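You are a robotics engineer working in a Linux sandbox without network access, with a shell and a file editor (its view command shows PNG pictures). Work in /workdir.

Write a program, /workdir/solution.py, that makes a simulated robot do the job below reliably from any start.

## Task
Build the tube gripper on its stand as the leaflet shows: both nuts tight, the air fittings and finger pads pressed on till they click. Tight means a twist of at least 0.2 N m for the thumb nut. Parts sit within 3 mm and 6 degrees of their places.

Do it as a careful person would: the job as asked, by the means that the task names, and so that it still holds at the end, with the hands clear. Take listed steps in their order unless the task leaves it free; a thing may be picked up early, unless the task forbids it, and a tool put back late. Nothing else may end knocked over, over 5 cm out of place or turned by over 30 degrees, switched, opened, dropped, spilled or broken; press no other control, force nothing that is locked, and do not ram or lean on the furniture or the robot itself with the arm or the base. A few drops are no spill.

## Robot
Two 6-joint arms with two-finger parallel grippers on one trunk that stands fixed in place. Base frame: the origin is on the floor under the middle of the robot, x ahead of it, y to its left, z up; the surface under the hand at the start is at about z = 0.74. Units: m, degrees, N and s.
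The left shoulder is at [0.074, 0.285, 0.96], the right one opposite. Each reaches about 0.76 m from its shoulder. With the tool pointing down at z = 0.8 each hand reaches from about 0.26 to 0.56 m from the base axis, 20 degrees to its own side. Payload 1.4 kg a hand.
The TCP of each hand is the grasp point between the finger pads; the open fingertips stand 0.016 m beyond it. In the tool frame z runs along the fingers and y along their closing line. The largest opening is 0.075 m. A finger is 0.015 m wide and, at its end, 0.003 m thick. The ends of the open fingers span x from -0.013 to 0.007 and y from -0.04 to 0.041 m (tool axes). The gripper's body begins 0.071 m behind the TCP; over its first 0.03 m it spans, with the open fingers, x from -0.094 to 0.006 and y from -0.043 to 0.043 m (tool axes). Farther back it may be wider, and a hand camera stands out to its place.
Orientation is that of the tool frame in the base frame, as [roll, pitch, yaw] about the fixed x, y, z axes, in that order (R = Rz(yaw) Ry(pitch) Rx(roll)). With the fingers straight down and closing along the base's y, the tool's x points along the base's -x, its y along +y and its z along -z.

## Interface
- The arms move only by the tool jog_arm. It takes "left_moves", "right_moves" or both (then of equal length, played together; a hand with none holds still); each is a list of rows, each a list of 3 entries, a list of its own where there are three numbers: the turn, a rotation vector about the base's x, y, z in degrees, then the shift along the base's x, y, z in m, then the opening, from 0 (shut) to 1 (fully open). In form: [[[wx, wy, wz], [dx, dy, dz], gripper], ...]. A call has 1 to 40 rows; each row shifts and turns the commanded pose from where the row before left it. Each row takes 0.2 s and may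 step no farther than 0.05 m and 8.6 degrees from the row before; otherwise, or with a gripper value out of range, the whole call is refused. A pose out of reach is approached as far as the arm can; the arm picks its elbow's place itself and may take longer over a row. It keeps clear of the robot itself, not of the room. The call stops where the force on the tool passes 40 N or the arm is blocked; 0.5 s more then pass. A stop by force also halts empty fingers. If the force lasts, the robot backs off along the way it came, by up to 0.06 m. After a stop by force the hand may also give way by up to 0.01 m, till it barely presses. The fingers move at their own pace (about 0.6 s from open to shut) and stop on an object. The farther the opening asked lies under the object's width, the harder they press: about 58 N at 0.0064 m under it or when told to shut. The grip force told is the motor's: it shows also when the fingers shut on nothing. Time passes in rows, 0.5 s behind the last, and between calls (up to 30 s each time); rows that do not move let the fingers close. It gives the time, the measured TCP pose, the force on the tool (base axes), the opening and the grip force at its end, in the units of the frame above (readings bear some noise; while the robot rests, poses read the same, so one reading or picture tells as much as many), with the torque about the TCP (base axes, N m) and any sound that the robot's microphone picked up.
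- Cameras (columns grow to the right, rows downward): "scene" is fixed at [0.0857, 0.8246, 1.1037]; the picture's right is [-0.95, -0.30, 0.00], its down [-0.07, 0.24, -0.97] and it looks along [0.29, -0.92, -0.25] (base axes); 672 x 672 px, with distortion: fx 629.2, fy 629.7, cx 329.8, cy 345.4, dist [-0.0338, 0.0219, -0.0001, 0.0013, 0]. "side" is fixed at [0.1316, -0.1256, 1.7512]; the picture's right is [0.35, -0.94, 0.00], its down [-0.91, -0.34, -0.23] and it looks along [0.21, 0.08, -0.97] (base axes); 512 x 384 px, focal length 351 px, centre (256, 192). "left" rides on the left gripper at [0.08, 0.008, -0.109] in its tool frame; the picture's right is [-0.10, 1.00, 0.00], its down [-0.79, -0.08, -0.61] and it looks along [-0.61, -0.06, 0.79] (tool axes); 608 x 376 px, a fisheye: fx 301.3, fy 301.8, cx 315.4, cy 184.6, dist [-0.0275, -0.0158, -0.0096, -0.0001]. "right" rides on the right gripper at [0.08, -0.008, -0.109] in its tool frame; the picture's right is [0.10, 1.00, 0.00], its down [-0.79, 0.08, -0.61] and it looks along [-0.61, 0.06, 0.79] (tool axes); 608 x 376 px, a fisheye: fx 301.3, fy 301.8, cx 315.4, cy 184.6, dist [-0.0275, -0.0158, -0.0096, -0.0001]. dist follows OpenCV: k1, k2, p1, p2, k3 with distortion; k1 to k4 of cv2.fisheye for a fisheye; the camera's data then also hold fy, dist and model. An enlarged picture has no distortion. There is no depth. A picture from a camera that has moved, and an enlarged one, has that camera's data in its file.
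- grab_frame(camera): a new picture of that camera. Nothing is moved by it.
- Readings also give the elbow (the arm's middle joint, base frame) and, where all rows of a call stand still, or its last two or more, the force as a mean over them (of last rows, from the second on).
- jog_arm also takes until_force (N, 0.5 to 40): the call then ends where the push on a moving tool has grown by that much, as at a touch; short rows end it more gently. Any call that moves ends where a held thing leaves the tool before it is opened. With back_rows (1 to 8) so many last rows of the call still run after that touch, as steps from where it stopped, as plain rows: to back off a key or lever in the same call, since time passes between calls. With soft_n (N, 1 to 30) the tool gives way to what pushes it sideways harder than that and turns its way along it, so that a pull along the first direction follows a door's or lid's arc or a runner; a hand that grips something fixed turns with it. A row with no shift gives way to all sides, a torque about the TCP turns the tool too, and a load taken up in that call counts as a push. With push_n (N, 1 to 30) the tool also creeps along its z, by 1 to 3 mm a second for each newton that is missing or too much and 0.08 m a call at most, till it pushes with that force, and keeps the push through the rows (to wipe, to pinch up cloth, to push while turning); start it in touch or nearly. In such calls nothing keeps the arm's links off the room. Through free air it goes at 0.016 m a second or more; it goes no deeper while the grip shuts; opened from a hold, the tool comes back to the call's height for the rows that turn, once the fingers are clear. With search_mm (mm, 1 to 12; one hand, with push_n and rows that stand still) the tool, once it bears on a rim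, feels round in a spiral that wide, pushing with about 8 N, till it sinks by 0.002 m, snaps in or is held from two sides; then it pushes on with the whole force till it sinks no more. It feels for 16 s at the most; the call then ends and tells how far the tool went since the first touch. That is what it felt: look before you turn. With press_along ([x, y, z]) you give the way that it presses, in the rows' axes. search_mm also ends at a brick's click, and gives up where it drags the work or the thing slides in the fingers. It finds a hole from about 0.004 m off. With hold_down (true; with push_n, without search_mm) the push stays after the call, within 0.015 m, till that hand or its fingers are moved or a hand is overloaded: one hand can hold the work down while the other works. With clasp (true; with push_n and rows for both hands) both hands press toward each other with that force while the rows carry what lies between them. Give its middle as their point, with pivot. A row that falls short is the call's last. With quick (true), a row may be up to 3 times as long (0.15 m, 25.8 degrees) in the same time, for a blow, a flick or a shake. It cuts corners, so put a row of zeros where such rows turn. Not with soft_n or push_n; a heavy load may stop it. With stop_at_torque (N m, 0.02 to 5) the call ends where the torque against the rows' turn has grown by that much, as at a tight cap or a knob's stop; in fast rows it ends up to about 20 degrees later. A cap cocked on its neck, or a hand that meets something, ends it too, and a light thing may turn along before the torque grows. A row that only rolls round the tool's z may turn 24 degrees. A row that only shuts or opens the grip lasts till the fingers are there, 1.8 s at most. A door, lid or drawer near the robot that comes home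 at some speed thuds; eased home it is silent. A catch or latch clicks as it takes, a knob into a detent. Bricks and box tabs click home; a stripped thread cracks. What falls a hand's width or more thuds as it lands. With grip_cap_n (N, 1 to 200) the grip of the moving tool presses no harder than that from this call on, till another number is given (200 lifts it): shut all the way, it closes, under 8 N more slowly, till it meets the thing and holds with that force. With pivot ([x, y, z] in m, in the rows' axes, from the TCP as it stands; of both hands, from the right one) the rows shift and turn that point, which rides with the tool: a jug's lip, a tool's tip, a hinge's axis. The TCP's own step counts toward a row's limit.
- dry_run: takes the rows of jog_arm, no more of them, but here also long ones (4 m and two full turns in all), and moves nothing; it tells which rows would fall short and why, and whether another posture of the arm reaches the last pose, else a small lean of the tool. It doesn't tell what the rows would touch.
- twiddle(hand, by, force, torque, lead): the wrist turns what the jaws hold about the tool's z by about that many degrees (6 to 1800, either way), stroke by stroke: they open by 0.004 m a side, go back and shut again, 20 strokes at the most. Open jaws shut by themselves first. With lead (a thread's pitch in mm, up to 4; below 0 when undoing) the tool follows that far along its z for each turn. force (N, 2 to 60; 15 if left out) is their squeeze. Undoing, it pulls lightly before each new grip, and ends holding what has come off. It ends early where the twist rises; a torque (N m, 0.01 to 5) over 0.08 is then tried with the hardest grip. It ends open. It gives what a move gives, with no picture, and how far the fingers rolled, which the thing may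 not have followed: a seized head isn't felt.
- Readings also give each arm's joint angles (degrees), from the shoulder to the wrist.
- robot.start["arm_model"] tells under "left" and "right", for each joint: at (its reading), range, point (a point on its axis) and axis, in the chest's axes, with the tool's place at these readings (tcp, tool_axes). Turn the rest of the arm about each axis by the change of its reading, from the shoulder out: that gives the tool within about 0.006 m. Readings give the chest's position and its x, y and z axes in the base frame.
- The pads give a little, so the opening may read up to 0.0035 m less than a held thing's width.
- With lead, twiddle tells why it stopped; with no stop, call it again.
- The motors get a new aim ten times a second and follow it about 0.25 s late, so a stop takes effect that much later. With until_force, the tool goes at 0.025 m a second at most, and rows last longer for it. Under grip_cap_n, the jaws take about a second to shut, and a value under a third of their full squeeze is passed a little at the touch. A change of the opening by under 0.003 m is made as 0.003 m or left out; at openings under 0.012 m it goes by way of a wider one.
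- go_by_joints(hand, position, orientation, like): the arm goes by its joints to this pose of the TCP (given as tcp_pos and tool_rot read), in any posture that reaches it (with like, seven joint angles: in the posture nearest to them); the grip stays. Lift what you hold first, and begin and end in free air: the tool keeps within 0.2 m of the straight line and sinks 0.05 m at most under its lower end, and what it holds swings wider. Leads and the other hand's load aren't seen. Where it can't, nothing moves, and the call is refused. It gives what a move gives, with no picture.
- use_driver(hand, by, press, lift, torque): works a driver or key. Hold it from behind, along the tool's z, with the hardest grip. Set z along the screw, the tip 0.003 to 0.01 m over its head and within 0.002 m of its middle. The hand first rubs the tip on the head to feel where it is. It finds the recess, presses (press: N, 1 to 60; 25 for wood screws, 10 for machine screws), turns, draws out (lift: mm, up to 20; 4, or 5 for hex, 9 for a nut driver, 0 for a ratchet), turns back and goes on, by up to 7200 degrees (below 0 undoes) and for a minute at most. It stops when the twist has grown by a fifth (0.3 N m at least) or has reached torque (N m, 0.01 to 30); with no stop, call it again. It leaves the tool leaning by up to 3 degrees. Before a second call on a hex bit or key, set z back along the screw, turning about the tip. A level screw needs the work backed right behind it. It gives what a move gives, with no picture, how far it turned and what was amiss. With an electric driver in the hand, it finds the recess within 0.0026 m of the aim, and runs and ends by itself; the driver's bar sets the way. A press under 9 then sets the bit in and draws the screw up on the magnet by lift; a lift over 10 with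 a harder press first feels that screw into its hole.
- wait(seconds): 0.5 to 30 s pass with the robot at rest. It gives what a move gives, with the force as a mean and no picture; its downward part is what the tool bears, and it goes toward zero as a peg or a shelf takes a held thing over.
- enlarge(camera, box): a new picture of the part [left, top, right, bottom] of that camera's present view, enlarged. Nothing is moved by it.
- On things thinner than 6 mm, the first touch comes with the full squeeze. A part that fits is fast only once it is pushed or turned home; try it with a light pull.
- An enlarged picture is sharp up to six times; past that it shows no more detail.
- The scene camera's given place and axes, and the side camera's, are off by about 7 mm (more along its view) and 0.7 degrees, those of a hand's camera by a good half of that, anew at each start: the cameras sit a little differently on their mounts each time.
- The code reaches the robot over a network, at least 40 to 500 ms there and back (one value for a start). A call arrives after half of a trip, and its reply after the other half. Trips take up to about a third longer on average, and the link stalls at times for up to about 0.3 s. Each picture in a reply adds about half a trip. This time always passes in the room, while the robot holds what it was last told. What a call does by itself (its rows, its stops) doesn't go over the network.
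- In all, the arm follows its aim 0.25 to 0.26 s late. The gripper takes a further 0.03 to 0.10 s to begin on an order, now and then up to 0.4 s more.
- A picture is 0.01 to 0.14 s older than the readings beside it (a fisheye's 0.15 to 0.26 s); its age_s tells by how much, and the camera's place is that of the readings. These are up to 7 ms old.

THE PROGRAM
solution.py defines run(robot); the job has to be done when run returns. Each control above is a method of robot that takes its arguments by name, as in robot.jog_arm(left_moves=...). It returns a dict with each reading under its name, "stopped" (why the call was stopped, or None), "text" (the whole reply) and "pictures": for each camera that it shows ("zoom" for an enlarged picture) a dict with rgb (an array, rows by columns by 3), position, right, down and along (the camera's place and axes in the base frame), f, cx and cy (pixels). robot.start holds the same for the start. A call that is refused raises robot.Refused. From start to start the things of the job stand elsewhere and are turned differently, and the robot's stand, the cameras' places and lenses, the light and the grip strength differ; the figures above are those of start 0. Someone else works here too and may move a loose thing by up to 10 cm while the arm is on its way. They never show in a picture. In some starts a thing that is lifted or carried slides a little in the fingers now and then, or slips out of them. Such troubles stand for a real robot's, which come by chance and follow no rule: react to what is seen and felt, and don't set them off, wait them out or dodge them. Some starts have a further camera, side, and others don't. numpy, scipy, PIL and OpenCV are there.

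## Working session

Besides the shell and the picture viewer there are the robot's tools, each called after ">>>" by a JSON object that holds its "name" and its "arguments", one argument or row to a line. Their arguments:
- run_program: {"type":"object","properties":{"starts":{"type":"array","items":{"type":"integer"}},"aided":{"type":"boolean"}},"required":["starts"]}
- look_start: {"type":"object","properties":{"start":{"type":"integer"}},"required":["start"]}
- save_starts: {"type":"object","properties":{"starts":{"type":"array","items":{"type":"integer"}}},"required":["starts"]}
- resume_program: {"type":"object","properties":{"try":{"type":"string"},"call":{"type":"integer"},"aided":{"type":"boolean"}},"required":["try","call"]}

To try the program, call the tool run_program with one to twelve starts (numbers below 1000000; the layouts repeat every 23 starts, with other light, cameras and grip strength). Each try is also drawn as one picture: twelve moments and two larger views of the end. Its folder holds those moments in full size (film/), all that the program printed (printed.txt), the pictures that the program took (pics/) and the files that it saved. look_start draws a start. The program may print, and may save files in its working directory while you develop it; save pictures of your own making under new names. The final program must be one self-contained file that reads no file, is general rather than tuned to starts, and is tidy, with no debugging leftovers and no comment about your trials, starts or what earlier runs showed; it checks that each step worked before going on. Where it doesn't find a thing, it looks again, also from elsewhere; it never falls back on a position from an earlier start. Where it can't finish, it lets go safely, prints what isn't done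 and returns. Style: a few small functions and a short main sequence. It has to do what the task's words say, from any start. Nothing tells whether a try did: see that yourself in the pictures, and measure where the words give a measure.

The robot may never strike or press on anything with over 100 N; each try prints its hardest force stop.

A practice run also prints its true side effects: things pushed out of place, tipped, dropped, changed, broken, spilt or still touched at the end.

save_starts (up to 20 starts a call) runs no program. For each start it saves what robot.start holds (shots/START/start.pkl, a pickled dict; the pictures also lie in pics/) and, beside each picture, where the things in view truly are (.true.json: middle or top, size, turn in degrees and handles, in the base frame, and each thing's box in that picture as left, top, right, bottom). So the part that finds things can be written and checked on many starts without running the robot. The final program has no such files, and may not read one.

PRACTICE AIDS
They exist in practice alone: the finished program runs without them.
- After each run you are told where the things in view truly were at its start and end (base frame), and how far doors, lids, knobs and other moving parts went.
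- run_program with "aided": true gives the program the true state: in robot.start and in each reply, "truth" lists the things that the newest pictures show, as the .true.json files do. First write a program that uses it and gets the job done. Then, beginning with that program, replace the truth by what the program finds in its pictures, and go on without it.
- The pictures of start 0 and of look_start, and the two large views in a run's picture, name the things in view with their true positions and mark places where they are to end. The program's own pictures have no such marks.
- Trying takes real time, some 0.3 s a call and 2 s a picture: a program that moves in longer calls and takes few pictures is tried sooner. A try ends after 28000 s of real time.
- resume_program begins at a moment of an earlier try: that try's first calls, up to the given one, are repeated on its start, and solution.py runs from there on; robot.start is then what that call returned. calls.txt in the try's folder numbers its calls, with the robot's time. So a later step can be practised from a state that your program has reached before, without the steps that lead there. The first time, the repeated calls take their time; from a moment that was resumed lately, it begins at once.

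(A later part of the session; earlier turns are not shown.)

View /tmp/m.png

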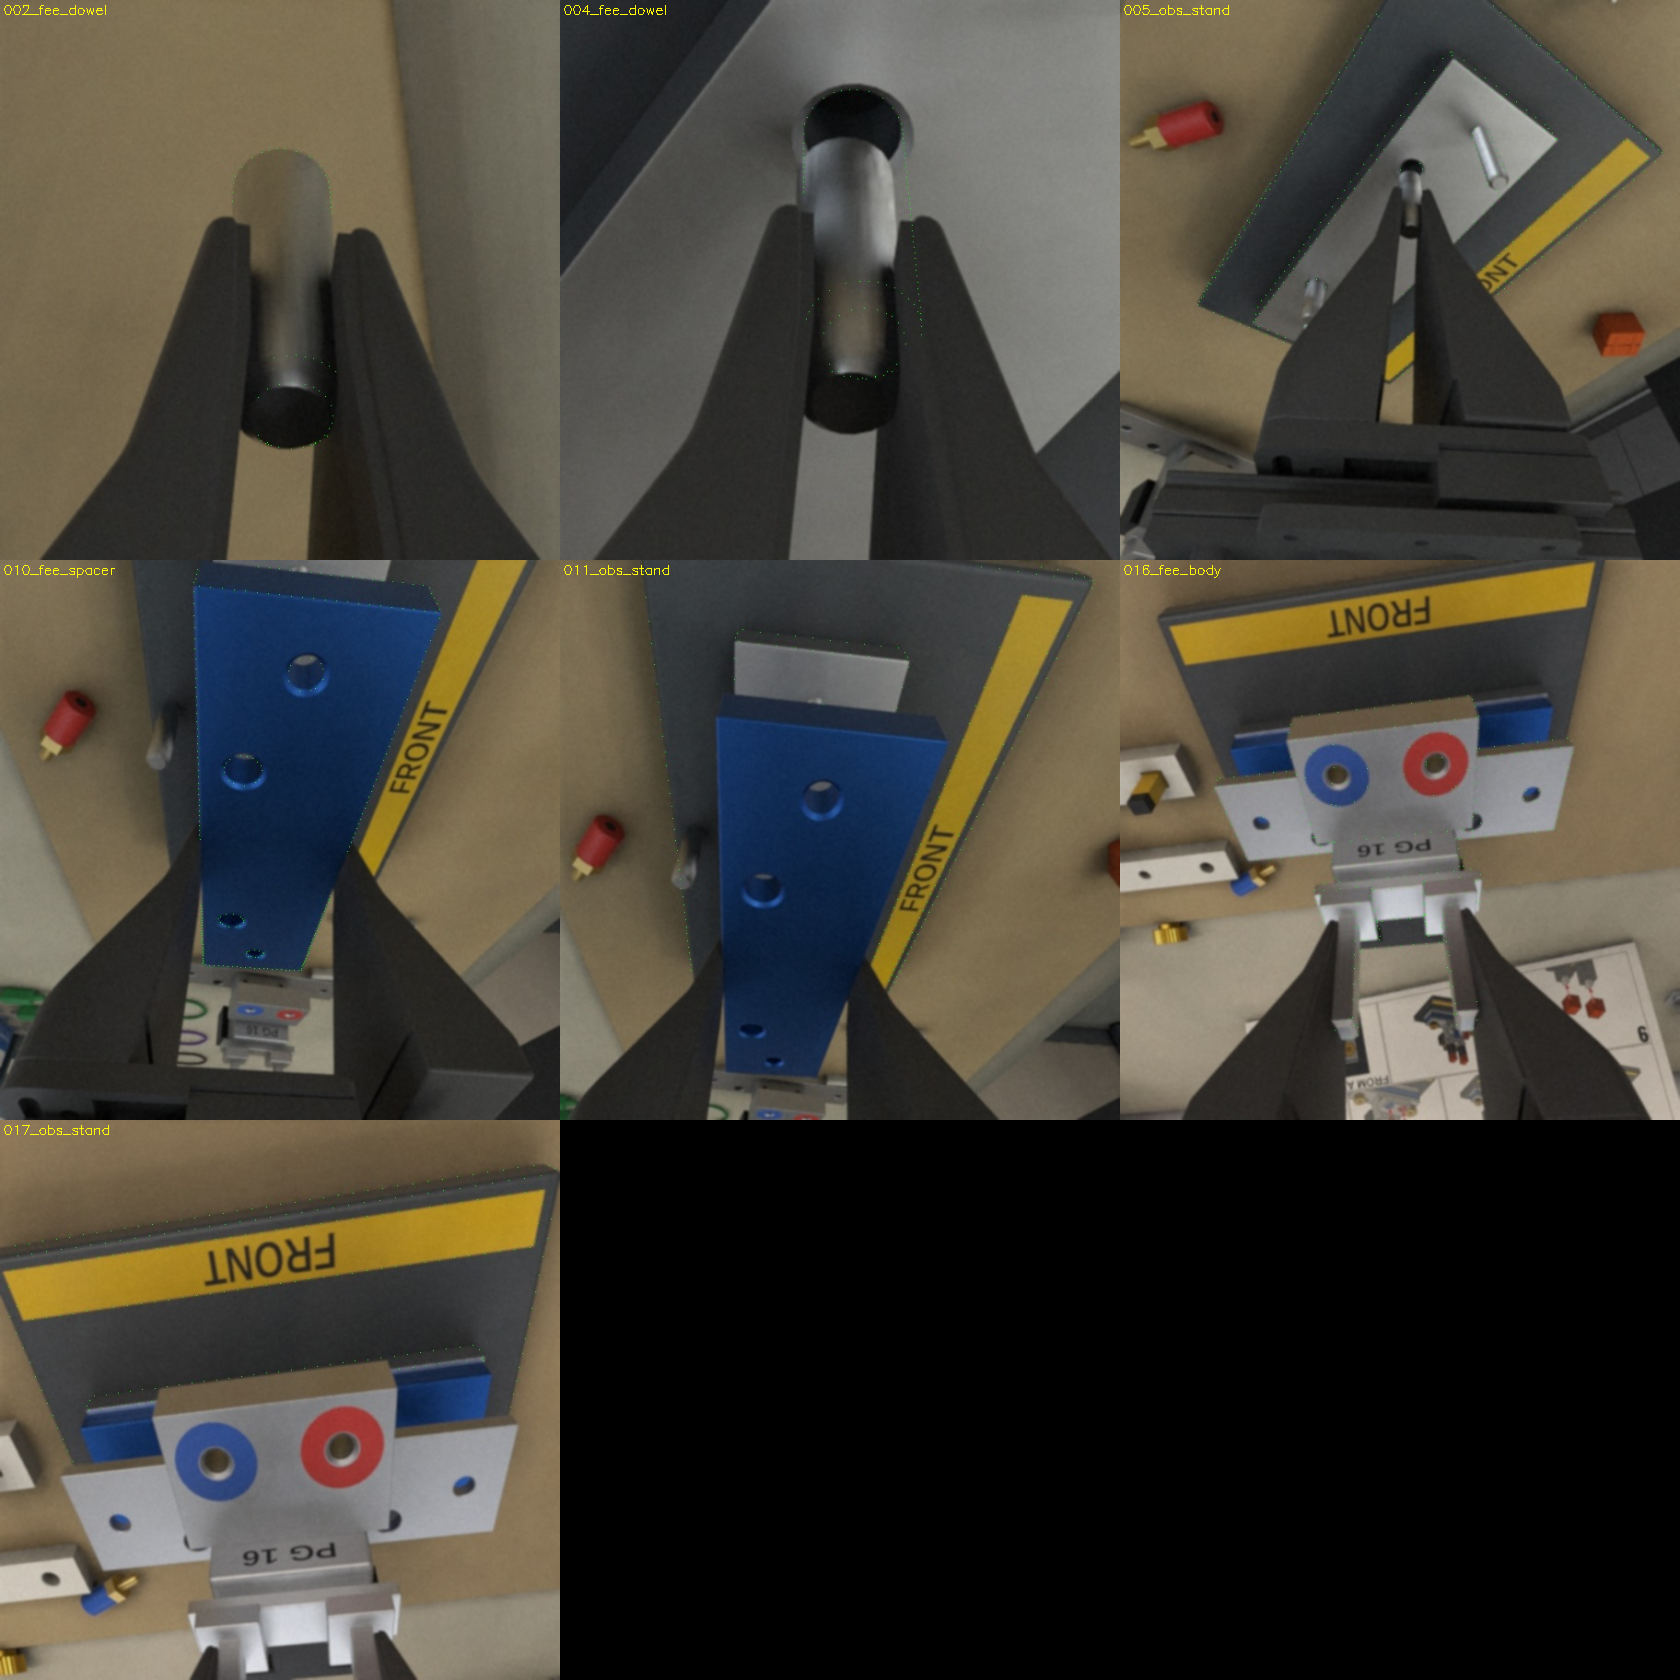

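```bash
cd /workdir && ls && ls src dev runs | head -120 && wc -l src/*.py && cat src/a_math.py src/b_shape.py src/c_parts.py
```

```text
build.sh
dev
pics
runs
shots
solution.py
src
start0
dev:
b1.pkl
b1.py
devlog.py
e1.py
e2.py
e3.py
e4.py
ex0.py
f1.py
f2.py
fit0.py
g1.py
g2.py
g3.py
g4.pkl
g4.py
g5.pkl
g5.py
g6.py
g7.py
g8.py
kin0.py
lay.py
lg.py
m1.py
m2.py
m3.py
mh.py
mont.py
off.py
p1.py
plot.py
s1.pkl
s1.py
s2.pkl
s2.py
s3.py
s4.py
t1.py
x1.py
x2.py
x3.py

runs:
002_start0
003_start0
004_start0
005_start0
006_start0
007_start0
008_start0
009_start0
010_start0
011_start0
012_start1
012_start14
012_start17
012_start3
013_start10
013_start13
013_start15
013_start16
013_start18
013_start2
013_start7
014_start0
014_start1
014_start2
015_start0
016_start0
017_start0
018_start0
019_start0
020_start0

src:
a_math.py
b_shape.py
c_parts.py
d_vision.py
e_find.py
f_arm.py
g_space.py
h_look.py
i_plan.py
j_hand.py
  114 src/a_math.py
   82 src/b_shape.py
   82 src/c_parts.py
  167 src/d_vision.py
  129 src/e_find.py
  115 src/f_arm.py
  109 src/g_space.py
  209 src/h_look.py
   98 src/i_plan.py
   79 src/j_hand.py
 1184 total
"""Builds the tube gripper on its stand. Lengths are in mm, angles in degrees, forces in N."""
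import collections
import functools
import itertools

import cv2
import numpy as np
from numpy.linalg import inv, norm, solve
from scipy.spatial import ConvexHull
from scipy.spatial.transform import Rotation

X, Y, Z = np.eye(3)
TABLE, BOARD = 740, 750


class Trouble(Exception):
    """A step that did not work out."""


# ---------------------------------------------------------------- poses

def pose(turn=(0, 0, 0), shift=(0, 0, 0)):
    """4x4 poses from rotation vectors and shifts; either may be an array of them."""
    w, shift = np.broadcast_arrays(np.radians(turn), shift)
    angle = norm(w, axis=-1)[..., None, None] + 1e-12
    k = np.cross(np.eye(3), w[..., None, :]) / angle
    T = np.zeros(w.shape[:-1] + (4, 4))
    T[..., :3, :3] = np.eye(3) + np.sin(angle) * k + (1 - np.cos(angle)) * k @ k
    T[..., :3, 3], T[..., 3, 3] = shift, 1
    return T


def spin(axis, angle):
    return pose(np.multiply.outer(angle, axis))


def at(x=0, y=0, z=0):
    return pose(shift=np.stack(np.broadcast_arrays(x, y, z), -1))


def nudge(step):
    """The pose of a 6-vector: turn, then shift."""
    return pose(step[..., :3], step[..., 3:])


def gap(A, B):
    """The 6-vector that leads from pose A to pose B, in the axes of A."""
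    D = inv(A) @ B
    return np.concatenate([Rotation.from_matrix(D[..., :3, :3]).as_rotvec(degrees=True), D[..., :3, 3]], -1)


def place(T, points):
    return points @ np.swapaxes(T[..., :3, :3], -1, -2) + T[..., None, :3, 3]


def unit(v):
    return v / (norm(v, axis=-1, keepdims=True) + 1e-12)


def angle(a, b):
    return np.degrees(np.arccos(np.clip((unit(a) * unit(b)).sum(-1), -1, 1)))


def heading(v):
    return np.degrees(np.arctan2(v[..., 1], v[..., 0]))


def facing(axis):
    """The least turn that brings z onto the axis."""
    return pose(unit(np.cross(Z, axis) + 1e-9 * X) * angle(Z, axis)[..., None])


def downward(yaw, pitch=0, roll=0):
    """The tool pointing down, leaning by pitch towards the heading yaw, with its camera behind it."""
    return spin(Z, yaw) @ spin(X, roll) @ spin(Y, 180 - np.asarray(pitch))


# ---------------------------------------------------------------- kinematics

AXES = np.array([Z, Y, Y, Y, X, Z])
LINKS = at(*np.array([[20, 0, 0], [0, 0, 264], [-60, 0, 245], [0, 0, 73.9], [0, 0, 0], [44.1, 0, 166.5]]).T)
LOW, HIGH = np.array([[-148, -88, 2, -88, -88, -118], [148, 118, 175, 88, 88, 118]])
STIFFNESS = np.radians([80e3, 80e3, 80e3, 10e3, 10e3, 10e3])


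def frames(base, q):
    """The frames of the six joints, before each one turns, and last that of the tool."""
    chain = [at(*base)]
    for i, axis in enumerate(AXES):
        chain.append(chain[-1] @ spin(axis, q[..., i]) @ LINKS[i])
    return chain


def joints(base, T):
    """The joint angles for tool poses; not a number where the arm is too short."""
    wrist = T[..., :3, :] @ [-44.1, 0, -166.5, 1] - base
    yaw = heading(wrist)
    R = spin(Z, -yaw) @ T
    pitch, side = np.arctan2(R[..., 0, 2], R[..., 2, 2]) % (2 * np.pi), np.arcsin(-R[..., 1, 2].clip(-1, 1))
    roll = heading((spin(X, -np.degrees(side)) @ spin(Y, -np.degrees(pitch)) @ R)[..., 0])
    r, z = norm(wrist[..., :2], axis=-1) - 20 - 73.9 * np.sin(pitch), wrist[..., 2] - 73.9 * np.cos(pitch)
    upper, fore = 264, np.hypot(60, 245)
    cosine = (r * r + z * z - upper ** 2 - fore ** 2) / (2 * upper * fore)
    bend = np.arccos(np.where(abs(cosine) < 1, cosine, np.nan))
    shoulder = np.arctan2(r, z) - np.arctan2(fore * np.sin(bend), upper + fore * np.cos(bend))
    elbow = bend + np.arctan2(60, 245)
    return np.stack([yaw, *np.degrees([shoulder, elbow, pitch - shoulder - elbow, side]), roll], -1)


def leeway(q):
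    """Degrees to the nearest joint limit or to the stretched elbow."""
    return np.nan_to_num(np.minimum(q - LOW - [0, 0, 22, 0, 0, 0], HIGH - q).min(-1), nan=-99)


# ---------------------------------------------------------------- shapes

def rect(width, depth, z, x=0, y=0):
    return np.array([[-1, -1, 0], [1, -1, 0], [1, 1, 0], [-1, 1, 0]]) * [width / 2, depth / 2, 0] + [x, y, z]


def ring(diameter, z, x=0, y=0, corners=20):
    return place(spin(Z, np.arange(corners) * 360 / corners), X[None] * diameter / 2)[:, 0] + [x, y, z]


def slab(width, depth, bottom, top, x=0, y=0):
    return np.vstack([rect(width, depth, z, x, y) for z in (bottom, top)])


def rod(diameter, bottom, top, x=0, y=0, corners=20):
    return np.vstack([ring(diameter, z, x, y, corners) for z in (bottom, top)])


class Shape:
    """Convex solids (corners, colour) and flat marks (outline, colour), as bounding planes and sample points."""

    def __init__(self, solids=(), marks=(), step=2):
        self.solids, self.marks, self.step = list(solids), list(marks), step
        self.planes, self.edges, self.faces = [], [np.zeros((0, 12))], [np.zeros((0, 7))]
        for corners, colour in self.solids:
            self.add_solid(ConvexHull(corners), colour)
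        for outline, colour in self.marks:
            normal = unit(np.cross(outline[1] - outline[0], outline[2] - outline[1]))
            for a, b in zip(outline, np.roll(outline, 1, 0)):
                self.add_edge(a, b, normal, normal)
            for triangle in zip(outline[1:], outline[2:], itertools.repeat(outline[0])):
                self.add_face(np.array(triangle), normal, colour)
        self.edges, self.faces = np.vstack(self.edges), np.vstack(self.faces)
        self.corners = np.vstack([corners for corners, _ in self.solids + self.marks])
        self.middle = (self.corners.min(0) + self.corners.max(0)) / 2
        self.radius = norm(self.corners - self.middle, axis=1).max()

    def add_solid(self, hull, colour):
        self.planes.append(np.unique(hull.equations.round(6), axis=0))
        normals = hull.equations[:, :3]
        for i, triangle in enumerate(hull.simplices):
            self.add_face(hull.points[triangle], normals[i], colour)
            for k, j in enumerate(hull.neighbors[i]):
                if j > i and normals[i] @ normals[j] < 0.9999:
                    self.add_edge(*hull.points[np.delete(triangle, k)], normals[i], normals[j])

    def add_edge(self, a, b, first, second):
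        count = int(norm(b - a) / self.step + len(self.edges) * 0.618 % 1)
        points = a + (np.arange(count)[:, None] + 0.5) / max(count, 1) * (b - a)
        self.edges.append(np.c_[points, np.tile(np.r_[unit(b - a), first, second], (count, 1))])

    def add_face(self, triangle, normal, colour):
        count = int(norm(np.cross(*(triangle[1:] - triangle[0]))) / (4 * self.step ** 2) + len(self.faces) * 0.618 % 1)
        u, v = np.sqrt((np.arange(count) + 0.5) / max(count, 1)), (np.arange(count) * 0.618 + 0.5) % 1
        points = np.c_[1 - u, u * (1 - v), u * v] @ triangle
        self.faces.append(np.c_[points, np.tile(np.r_[normal, colour], (count, 1))])

    def planes_at(self, T):
        return [planes @ inv(T) for planes in self.planes]


def outside(solids, points):
    """How far each point lies outside all the solids, each given by its planes."""
    if not solids:
        return np.full(points.shape[:-1], 999.0)
    planes = np.vstack(solids)
    starts = np.cumsum([0] + [len(p) for p in solids[:-1]])
    return np.maximum.reduceat(points @ planes[:, :3].T + planes[:, 3], starts, -1).min(-1)


def hidden(solids, points, eye, margin=-0.25):
    """Which points the solids, grown by the margin, hide from the eye."""
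    if not solids or not len(points):
        return np.zeros(len(points), bool)
    planes = np.vstack(solids)
    starts = np.cumsum([0] + [len(p) for p in solids[:-1]])
    rate = (eye - points) @ planes[:, :3].T + 1e-9
    cross = (margin - points @ planes[:, :3].T - planes[:, 3]) / rate
    enter = np.maximum.reduceat(np.where(rate < 0, cross, 0), starts, 1).clip(0)
    return (enter < np.minimum.reduceat(np.where(rate > 0, cross, 1), starts, 1).clip(max=1)).any(1)


# ---------------------------------------------------------------- the kit and the hand

ANY, GREY, BLACK, YELLOW, GOLD, ORANGE, RED, BLUE = range(8)
BOTH = (-1, 1)


def finger_pieces(width, sections):
    """Both fingers as convex pieces; a section gives z, the back edge, the inner face's relief and the thickness."""
    cuts = [[(x, width / 2 + relief + y, z) for x in (back, 6) for y in (0, thick)]
            for z, back, relief, thick in sections]
    return [(np.array(a + b) * [1, side, 1], BLACK) for a, b in zip(cuts, cuts[1:]) for side in BOTH]


FINGER = ((16, -6.7, 0, 2.85), (-10.65, -29, 0.65, 6.9), (-30, -47.3, 2.1, 13.5), (-56, -90, 3, 22), (-74, -94, 3, 22))


@functools.cache
def hand(width):
    """The gripper in the tool frame: fingers, rail, motor, and last the camera's stalk and the camera."""
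    body = (slab(104, 88, -92, -70, -42), rod(62, -200, -92, -44, 0, 8), slab(90, 24, -135, -119, 32),
            place(at(80, 0, -109) @ spin(Y, -37.6), slab(28, 44, -28, 0)))
    return Shape(finger_pieces(width, FINGER) + [(piece, BLACK) for piece in body], step=5)


def fingertips(width):
    shape = Shape(finger_pieces(width, FINGER[:3]), step=0.8)
    shape.edges = shape.edges[(abs(shape.edges[:, 5]) > 0.3) | (shape.edges[:, 2] > 15.9)]
    return shape


def fitting(colour):
    stem = np.vstack([ring(3.6, 0), rod(5.9, 1.8, 12)])
    return Shape([(stem, GOLD), (rod(14, 12, 18), GOLD), (rod(13.3, 18, 37.7), colour)], [(ring(5.5, 37.7), ANY)], 0.8)


def body():
    solids = [(slab(152, 40, 0, 6.8), GREY), (slab(45.2, 29.6, 6.8, 62), GREY), (slab(59.6, 15.5, 62, 68), GREY),
              (slab(57.8, 26, 26, 54, 0, 28), BLACK), (slab(58, 38, 32, 48, 0, -34), GREY)]
    marks = []
    for side, colour in zip(BOTH, (RED, BLUE)):
        solids += [(slab(17.6, 19.6, 68, 76, 18 * side), GREY), (slab(6, 10, 76, 119, 18 * side), GREY)]
        marks += [(ring(7.1, 6.8, 62 * side), ANY), (ring(9.3, 6.8, 36 * side, 11), ANY),
                  (rect(10.8, 8.6, 54, 16 * side, 31.2), BLACK), (ring(20.8, 48, 16 * side, -40), colour),
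                  (ring(6.3, 48, 16 * side, -40), ANY)]
    return Shape(solids, marks, 2)


def pad():
    ribs = [place(at(8 * side, y, 10) @ spin(Y, 90 * side), rect(16, 1.7, 0)) for side in BOTH for y in (-5, 5)]
    return Shape([(slab(16, 20, 0, 10), ORANGE), (slab(15.8, 19.8, 10, 19.8), ORANGE)],
                 [(outline, ORANGE) for outline in ribs + [rect(8.5, 12.6, 0)[::-1]]], 0.8)


# Each part's origin is the middle of its underside as it is fitted; the stand's lies on its block between the studs.
SHAPES = {
    "stand": Shape([(slab(188.9, 118.9, -27.6, -11.9, 0, -10.2), BLACK), (slab(152, 48, -11.9, 0), GREY)]
                   + [(rod(5.8, 0, 33.5, 62 * side, 0, 16), ANY) for side in BOTH],
                   [(rect(180.4, 14.3, -11.7, 0, -59.1), YELLOW)]
                   + [(ring(8.6, 0, 36 * side, 10.8), BLACK) for side in BOTH], 2.5),
    "dowel": Shape([(np.vstack([rod(8, 1.6, 30.4), rod(5.7, 0, 32)]), ANY)], step=0.8),
    "spacer": Shape([(slab(152, 44, 0.3, 12), BLUE)],
                    [(ring(size, z, x * side, y)[::way], ANY) for side in BOTH for z, way in ((12, 1), (0.3, -1))
                     for size, x, y in ((7.3, 62, 0), (9.5, 36, 11))], 2),
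    "body": body(),
    "nut": Shape([(rod(15, 0, 4.3), GOLD), (rod(25.5, 4.3, 16, corners=32), GOLD)],
                 [(ring(7.3, 16), ANY), (ring(7.3, 0)[::-1], ANY)], 0.8),
    "sensor": Shape([(slab(10, 8, 0, 36.8), YELLOW), (slab(9.85, 7.8, 36.8, 44), BLACK)], step=0.8),
    "red fitting": fitting(RED),
    "blue fitting": fitting(BLUE),
    "finger": Shape([(slab(16, 19.9, 0, 34), BLACK)],
                    [(rect(6.4, 10.4, 34), BLACK), (rect(6.4, 10.4, 0)[::-1], BLACK)], 0.8),
    "pad": pad(),
    "board": Shape([(slab(600, 320, -10, 0), ANY), (slab(165, 24, 0, 12.5, 202.5, 100), GREY),
                    (slab(80, 24, 0, 15, 157.5, 35), GREY)] + [(slab(8, 60, 0, 10, x, -55), GREY) for x in (-250, -160)],
                   [(ring(size, 12.5, x, 100), BLACK) for x, size in ((135, 9), (180, 7), (225, 9), (270, 7))], 4),
    "neighbours": Shape([(slab(150, 145, -10, 66, 400, 140), ANY),
                         (np.vstack([rect(480, 200, -10, 80, 365), rect(480, 20, 290, 80, 455)]), ANY)], step=50),
    "robot": Shape([(slab(250, 980, 800, 900, 40), ANY)]
                   + [(rod(130, 900, 1020, 60, 300 * side, 8), ANY) for side in BOTH], step=50),
}
```

```bash
cd /workdir && cat src/d_vision.py src/e_find.py
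```

```text
# ---------------------------------------------------------------- seeing

def ramp(value, zero, one):
    return np.clip((value - zero) / (one - zero), 0, 1)


def tones(rgb, board):
    """Redness, blueness and lightness, as logarithms relative to the colour of the board."""
    r, g, b = np.moveaxis(np.log((rgb + 8) / (board + 8)), -1, 0)
    return r - g, b - g, (r + g + b) / 3


def colours(rgb, board):
    """How well pixels agree with each of the kit's colours."""
    red, blue, light = tones(rgb, board)
    plain = ramp(abs(red + 0.1), 0.3, 0.2) * ramp(abs(blue - 0.15), 0.35, 0.25)
    brass = ramp(blue, -0.1, -0.35) * ramp(red, 0.45, 0.3)
    return np.array([0 * red, plain * ramp(blue, 0.05, 0.18), plain * ramp(light, -0.2, -0.6), brass, brass,
                     ramp(red, 0.3, 0.45) * ramp(blue, -0.08, -0.2), ramp(red, 0.2, 0.4) * ramp(blue, -0.18, -0.06),
                     ramp(blue, 0.38, 0.55)])


class View:
    """An enlarged picture of a hand camera, with the arm's state when it was taken."""

    def __init__(self, picture, arm):
        self.rgb = cv2.GaussianBlur(picture["rgb"].astype(np.float32), (0, 0), 0.9)
        self.f, self.centre = picture["f"], np.array([picture["cx"], picture["cy"]]) - 0.5
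        self.arm, self.q, self.width = arm, arm.q.copy(), arm.width
        self.locate()

    def locate(self):
        self.tool = self.arm.tool(self.q)
        self.camera = self.tool @ self.arm.mount
        self.eye, self.layers = self.camera[:3, 3], {}
        self.hand = [planes - [0, 0, 0, 1.2] for planes in hand(round(self.width)).planes_at(self.tool)[:-3]]

    def pixels(self, points):
        c = (points - self.eye) @ self.camera[:3, :3]
        return self.centre + self.f * c[..., :2] / c[..., 2:].clip(1)

    def points(self, pixels, z):
        """Where the rays of pixels meet the height z."""
        rays = np.c_[pixels - self.centre, np.full(len(pixels), self.f)] @ self.camera[:3, :3].T
        return self.eye + rays * ((z - self.eye[2]) / rays[:, 2].clip(max=-1))[:, None]

    def zoom(self, point):
        """Pixels to a millimetre at that point."""
        return self.f / max(20, (point - self.eye) @ self.camera[:3, 2])

    def shows(self, points, blockers=()):
        inside = (abs(self.pixels(points) / self.rgb.shape[1::-1] - 0.5) < 0.49).all(1)
        inside[inside] = ~hidden(self.hand + list(blockers), points[inside], self.eye)
        return inside

    def sample(self, pixels):
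        return cv2.remap(self.rgb, pixels.astype(np.float32), None, cv2.INTER_LINEAR, borderMode=cv2.BORDER_REPLICATE)

    def maps(self, scale):
        """The shrunken picture as maps from 0 to 255: one for each colour, then edges of eight directions."""
        if scale not in self.layers:
            small = cv2.resize(self.rgb, None, fx=1 / scale, fy=1 / scale, interpolation=cv2.INTER_AREA)
            level = 8 * (small.mean(2, keepdims=True) + 30)
            gx, gy = cv2.Sobel(small, -1, 1, 0) / level, cv2.Sobel(small, -1, 0, 1) / level
            cos, sin = (gx * gx - gy * gy).sum(2), 2 * (gx * gy).sum(2)
            strength, turn = 1 - 1 / (1 + np.hypot(cos, sin) / 0.02 ** 2), np.arctan2(sin, cos)
            edges = [cv2.GaussianBlur(strength * np.cos(turn - k * np.pi / 4).clip(0) ** 2, (0, 0), 0.7)
                     for k in range(8)]
            stack = np.uint8(255 * np.concatenate([colours(small, self.arm.board_colour), edges]))
            self.layers[scale] = np.pad(stack, ((0, 0), (40, 40), (40, 40)))
        return self.layers[scale]


def outline(view, shape, T, blockers, most=500):
    """The edge points that the view shows: in the shape's frame, as pixels, with their normals and lengths there."""
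    points, along, first, second = np.hsplit(shape.edges, 4)
    sight = place(inv(T), view.eye[None]) - points
    a, b = (sight * first).sum(1) > 0, (sight * second).sum(1) > 0
    rounded = abs((first * second).sum(1) - 0.95) < 0.0495
    keep = np.flatnonzero(np.where(rounded, a ^ b, a | b))
    skip = 1 + len(keep) // most
    keep = keep[::skip][view.shows(place(T, points[keep[::skip]]), shape.planes_at(T) + list(blockers))]
    pixels = view.pixels(place(T, points[keep]))
    tangent = view.pixels(place(T, points[keep] + along[keep])) - pixels
    return points[keep], pixels, unit(tangent[:, ::-1] * [-1, 1]), norm(tangent, axis=1) * shape.step * skip


def patches(view, shape, T, blockers, most=120):
    """Pixels at which the view should show the shape's coloured faces, and those colours."""
    points, normals, colour = place(T, shape.faces[:, :3]), shape.faces[:, 3:6] @ T[:3, :3].T, shape.faces[:, 6]
    area = np.cumsum((unit(view.eye - points) * normals).sum(1).clip(0) * (colour != ANY))
    keep = np.searchsorted(area, np.linspace(0, area[-1], most + 2)[1:-1] if area[-1] else [])
    keep = keep[view.shows(points[keep], shape.planes_at(T) + list(blockers))]
    return view.pixels(points[keep]), colour[keep].astype(int)


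def slide(view, shape, T, reach, blockers=(), grain=1.0):
    """Shifts a pose across the view, by up to reach, to where edges and colours match best. Gives match and pose."""
    _, pixels, normals, lengths = outline(view, shape, T, blockers, 200)
    if len(pixels) < 12:
        return 0, T
    zoom = view.zoom(place(T, shape.middle[None])[0])
    scale = int(2 ** np.clip(max(round(np.log2(zoom * grain)), np.ceil(np.log2(zoom * reach / 38))), 0, 4))
    r = min(39, int(reach * zoom / scale) + 1)
    windows = np.lib.stride_tricks.sliding_window_view(view.maps(scale), (2 * r + 1,) * 2, (1, 2))

    def match(pixels, layers, weights):
        u, v = ((pixels + 0.5) // scale).astype(int).T + 40 - r
        return np.tensordot(np.float32(weights / (255 * weights.sum() + 1e-9)), windows[layers, v, u], 1)

    spots, colour = patches(view, shape, T, blockers, 60)
    total = match(pixels, 8 + np.round(heading(normals) / 22.5).astype(int) % 8, lengths)
    total += 0.5 * match(spots, colour, np.ones(len(spots)))
    _, best, _, spot = cv2.minMaxLoc(total)
    return best, at(*view.camera[:3, :2] @ (np.array(spot) - r) * scale / zoom) @ T


def seek_edges(view, pixels, normals, reach):
    """For each pixel, the offset to the likeliest edge along its normal and how clear that edge is."""
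    steps = np.arange(-reach - 2, reach + 3)
    line = pixels[:, None] + steps[:, None] * normals[:, None]
    profile = sum(view.sample(line + side * normals[:, None, ::-1] * [-1, 1]) for side in (-1.5, 0, 1.5)) / 3
    slope = norm(profile[:, 2:] - profile[:, :-2], axis=2) / 2
    contrast = slope[:, 1:-1] / (profile[:, 2:-2].mean(2) + 30)
    peaks = (slope[:, 1:-1] >= slope[:, 2:]) & (slope[:, 1:-1] >= slope[:, :-2])
    merit = peaks * (contrast.clip(max=0.06) + 0.1 * contrast) * np.exp(-(steps[2:-2] / reach) ** 2)
    i, j = np.arange(len(pixels)), merit.argmax(1)
    a, b, c = slope[i, j], slope[i, j + 1], slope[i, j + 2]
    offset = steps[j + 2] + np.clip((a - c) / (2 * (a - 2 * b + c) - 1e-9), -0.5, 0.5)
    return offset, peaks[i, j] * ramp(contrast[i, j], 0.008, 0.03)


Fit = collections.namedtuple("Fit", "merit support colour T cov")


def refine(view, shape, T, prior, cov, blockers=(), reaches=(8, 5, 3, 2)):
    """Fits a shape's pose to the edges in a view, from T, given a prior pose and its covariance."""
    trust = inv(cov)
    for reach in reaches:
        points, pixels, normals, lengths = outline(view, shape, T, blockers)
        if len(points) < 12:
            return Fit(-1e9, 0, 0, prior, cov)
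        offset, clear = seek_edges(view, pixels, normals, reach)
        relative = inv(view.camera) @ T
        c = place(relative, points)
        push = view.f / c[:, 2:] * np.c_[normals, -(normals * c[:, :2]).sum(1) / c[:, 2]] @ relative[:3, :3]
        J, step, pull = np.c_[np.radians(np.cross(points, push)), push], np.zeros(6), trust @ gap(T, prior)
        share = lengths * min(1 / 8, 80 / lengths.sum())
        for _ in range(6):
            weight = share * clear / (1 + ((offset - J @ step) / (0.25 * reach + 0.3)) ** 2)
            total = J.T * weight @ J + trust
            step = solve(total, J.T * weight @ offset + pull)
        T = T @ nudge(step)
    zoom = view.zoom(place(T, shape.middle[None])[0])
    support = np.average(clear * np.exp(-((offset - J @ step) / max(1, 0.3 * zoom)) ** 2), weights=lengths)
    spots, colour = patches(view, shape, T, blockers)
    agreement = 1
    if len(spots):
        agreement = colours(view.sample(spots[None])[0], view.arm.board_colour)[colour, np.arange(len(spots))].mean()
    return Fit((support + 0.5 * agreement - 0.7) * lengths.sum() / zoom, support, agreement, T, inv(total))


def spread(turn, shift):
    """The covariance of a pose that is known to within a turn and a shift."""
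    return np.diag(np.r_[turn * np.ones(3), shift * np.ones(3)] ** 2)


# ---------------------------------------------------------------- finding things

Kind = collections.namedtuple("Kind", "colour size support rests spins weight")
UPRIGHT, INVERTED, ON_FACE, ON_SIDE = (0, 0, 0), (0, 180, 0), (0, 90, 0), (90, 0, 0)
FITTING_RESTS = ((ON_FACE, 360), ((0, 103, 0), 360), (INVERTED, 1))

# The colour that gives a part away and the size of that patch, the edge support that a true match reaches, the
# ways it may rest (a tilt, and the range of headings that differ), how often it repeats round z, and its weight.
KINDS = {
    "stand": Kind(YELLOW, 50, 0.45, ((UPRIGHT, 360),), 1, 0),
    "body": Kind(ANY, 70, 0.45, ((UPRIGHT, 360), ((44, 0, 0), 360), ((-51, 0, 0), 360)), 1, 3),
    "spacer": Kind(BLUE, 70, 0.5, ((UPRIGHT, 360),), 1, 1),
    "red fitting": Kind(RED, 13, 0.4, FITTING_RESTS, 24, 0),
    "blue fitting": Kind(BLUE, 13, 0.4, FITTING_RESTS, 24, 0),
    "pad": Kind(ORANGE, 18, 0.4, ((UPRIGHT, 180), (INVERTED, 180), (ON_FACE, 360), (ON_SIDE, 360)), 2, 0),
    "nut": Kind(GOLD, 20, 0.4, ((UPRIGHT, 1), (INVERTED, 1), *(((0, t, 0), 360) for t in (25, 50, 70, 90))), 24, 0),
    "sensor": Kind(YELLOW, 8, 0.45, ((UPRIGHT, 180), (ON_FACE, 360), (ON_SIDE, 360)), 2, 0),
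    "finger": Kind(BLACK, 18, 0.5, ((UPRIGHT, 180), (ON_FACE, 180), (ON_SIDE, 180)), 2, 0),
    "dowel": Kind(ANY, 8, 0.45, ((UPRIGHT, 1), (ON_FACE, 180)), 24, 0),
}


class Thing:
    def __init__(self, kind, T):
        self.kind, self.T = kind, T

    @property
    def shape(self):
        return SHAPES[self.kind]

    def middle(self, T=None):
        return place(self.T if T is None else T, self.shape.middle[None])[0]

    def planes(self):
        return self.shape.planes_at(self.T)


def planes_of(things):
    return [planes for thing in things for planes in thing.planes()]


def blockers_of(view, things, point, radius):
    """The solids of those things that may stand between the view and a ball round the point."""
    near = []
    for thing in things:
        way, offset = unit(view.eye - point), thing.middle() - point
        if norm(offset - way * max(0, offset @ way)) < radius + thing.shape.radius:
            near.append(thing)
    return planes_of(near)


@functools.cache
def rests(kind):
    """The turns in which a thing may lie, each lifted so that it touches z = 0, with its middle on the z axis."""
    shape, step = SHAPES[kind], 8 if SHAPES[kind].radius > 50 else 15
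    turns = np.vstack([spin(Z, np.arange(0, span, step)) @ pose(tilt) for tilt, span in KINDS[kind].rests])
    turns = turns @ at(*-shape.middle)
    return at(z=-place(turns, shape.corners)[..., 2].min(1)) @ turns


def free_pixels(view, things):
    """The half-size picture's pixels that neither the hand nor known things, nor the board's rim, account for."""
    mask = np.ones(np.array(view.rgb.shape[:2]) // 2, np.uint8)
    pieces = [place(view.tool, corners) for corners, _ in hand(round(view.width)).solids[:-3]]
    for thing in things:
        solids = [place(thing.T, corners) for corners, _ in thing.shape.solids]
        pieces += solids[1:] if thing.kind == "board" else solids
    for corners in pieces:
        if ((corners - view.eye) @ view.camera[:3, 2] > 5).all():
            cv2.fillConvexPoly(mask, cv2.convexHull(np.int32(view.pixels(corners) / 2)), 0)
    return cv2.erode(mask, np.ones((5, 5), np.uint8))


def seeds(view, kind, things):
    """Pixels near which something unaccounted for might be of this kind, each with its strength."""
    maps = view.maps(2)[:, 40:-40, 40:-40] / np.float32(255)
    colour, size = KINDS[kind][:2]
    edges = maps[8:] * free_pixels(view, things)
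    size *= view.zoom(view.points(np.array([view.rgb.shape[1::-1]]) / 2, BOARD)[0]) / 2
    if colour == ANY:
        blurred = np.array([cv2.GaussianBlur(layer, (0, 0), size / 2) for layer in edges])
        cue = 6 * np.sqrt(blurred[:4] * blurred[4:]).max(0)
    else:
        cue = cv2.GaussianBlur(maps[colour] * free_pixels(view, things), (0, 0), size / 2.5)
    peaks = (cue == cv2.dilate(cue, np.ones((int(size) | 1,) * 2, np.uint8))) & (cue > 0.13)
    return [(cue[v, u], np.array([u, v]) * 2 + 0.5) for v, u in np.argwhere(peaks)]


def telling(kind):
    """The middle of the faces whose colour gives a kind away."""
    faces, colour = SHAPES[kind].faces, KINDS[kind].colour
    return faces[(faces[:, 6] == colour) | (colour == ANY), :3].mean(0)


def identify(view, kind, pixel, floor, blockers):
    """The fits of a kind, in the ways it may rest on the floor, that best explain the view round a pixel."""
    shape, size, guesses = SHAPES[kind], KINDS[kind].size, []
    for rest, (anchor,) in zip(rests(kind), place(rests(kind), telling(kind)[None])):
        T = at(*view.points(pixel[None], floor + anchor[2])[0] - anchor) @ rest
        guesses.append(slide(view, shape, T, 0.5 * size + 6, blockers, min(2.5, 0.4 + shape.radius / 40)))
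    guesses.sort(key=lambda guess: -guess[0])
    fits = [refine(view, shape, T, T, spread(6, 5), blockers) for match, T in guesses[:6] if match > 0.8 * guesses[0][0]]
    return sorted(fits, key=lambda fit: -fit.merit)


def plausible(kind, fit):
    return fit.support > KINDS[kind].support and fit.colour > 0.35


def find_board(views, blockers):
    """The board's pose, from where the views show its colour rather than the table's, and then from its edges."""
    grid = np.stack(np.meshgrid(np.arange(4, 600, 6.0), np.arange(4, 600, 6.0)), -1).reshape(-1, 2)
    points = np.vstack([view.points(grid, BOARD) for view in views])
    red, blue, light = np.hstack([tones(view.sample(grid[None])[0], view.arm.board_colour) for view in views])
    vote = ((abs(blue) < 0.06) * 1.0 - (abs(blue - 0.15) < 0.06)) * (abs(red + 0.04) < 0.09) * (light > -0.5)
    best, bins = (-np.inf, None), [np.arange(-1000, 1000, 5)] * 2
    for yaw in np.arange(-105, -75):
        x, y, _ = place(spin(Z, -yaw), points).T
        cells = np.histogram2d(x, y, bins, weights=vote)[0] / (np.histogram2d(x, y, bins)[0] + 0.1)
        _, score, _, (j, i) = cv2.minMaxLoc(cv2.blur(cells, (65, 121)))
        best = max(best, (score, spin(Z, yaw) @ at(5 * i - 997.5, 5 * j - 997.5, BOARD)), key=lambda pair: pair[0])
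    T, cov = best[1], spread([0.1, 0.1, 1.5], [6, 6, 0.5])
    for reaches, view in itertools.product(((12, 8, 5), (5, 3, 2)), views):
        fit = refine(view, SHAPES["board"], T, T, cov + spread([0.01, 0.01, 0.1], [0.7, 0.7, 0.1]), blockers, reaches)
        if fit.support > 0.4:
            T, cov = fit.T, fit.cov
    return at(*T[:2, 3], BOARD) @ spin(Z, heading(T[:3, 0]))
```

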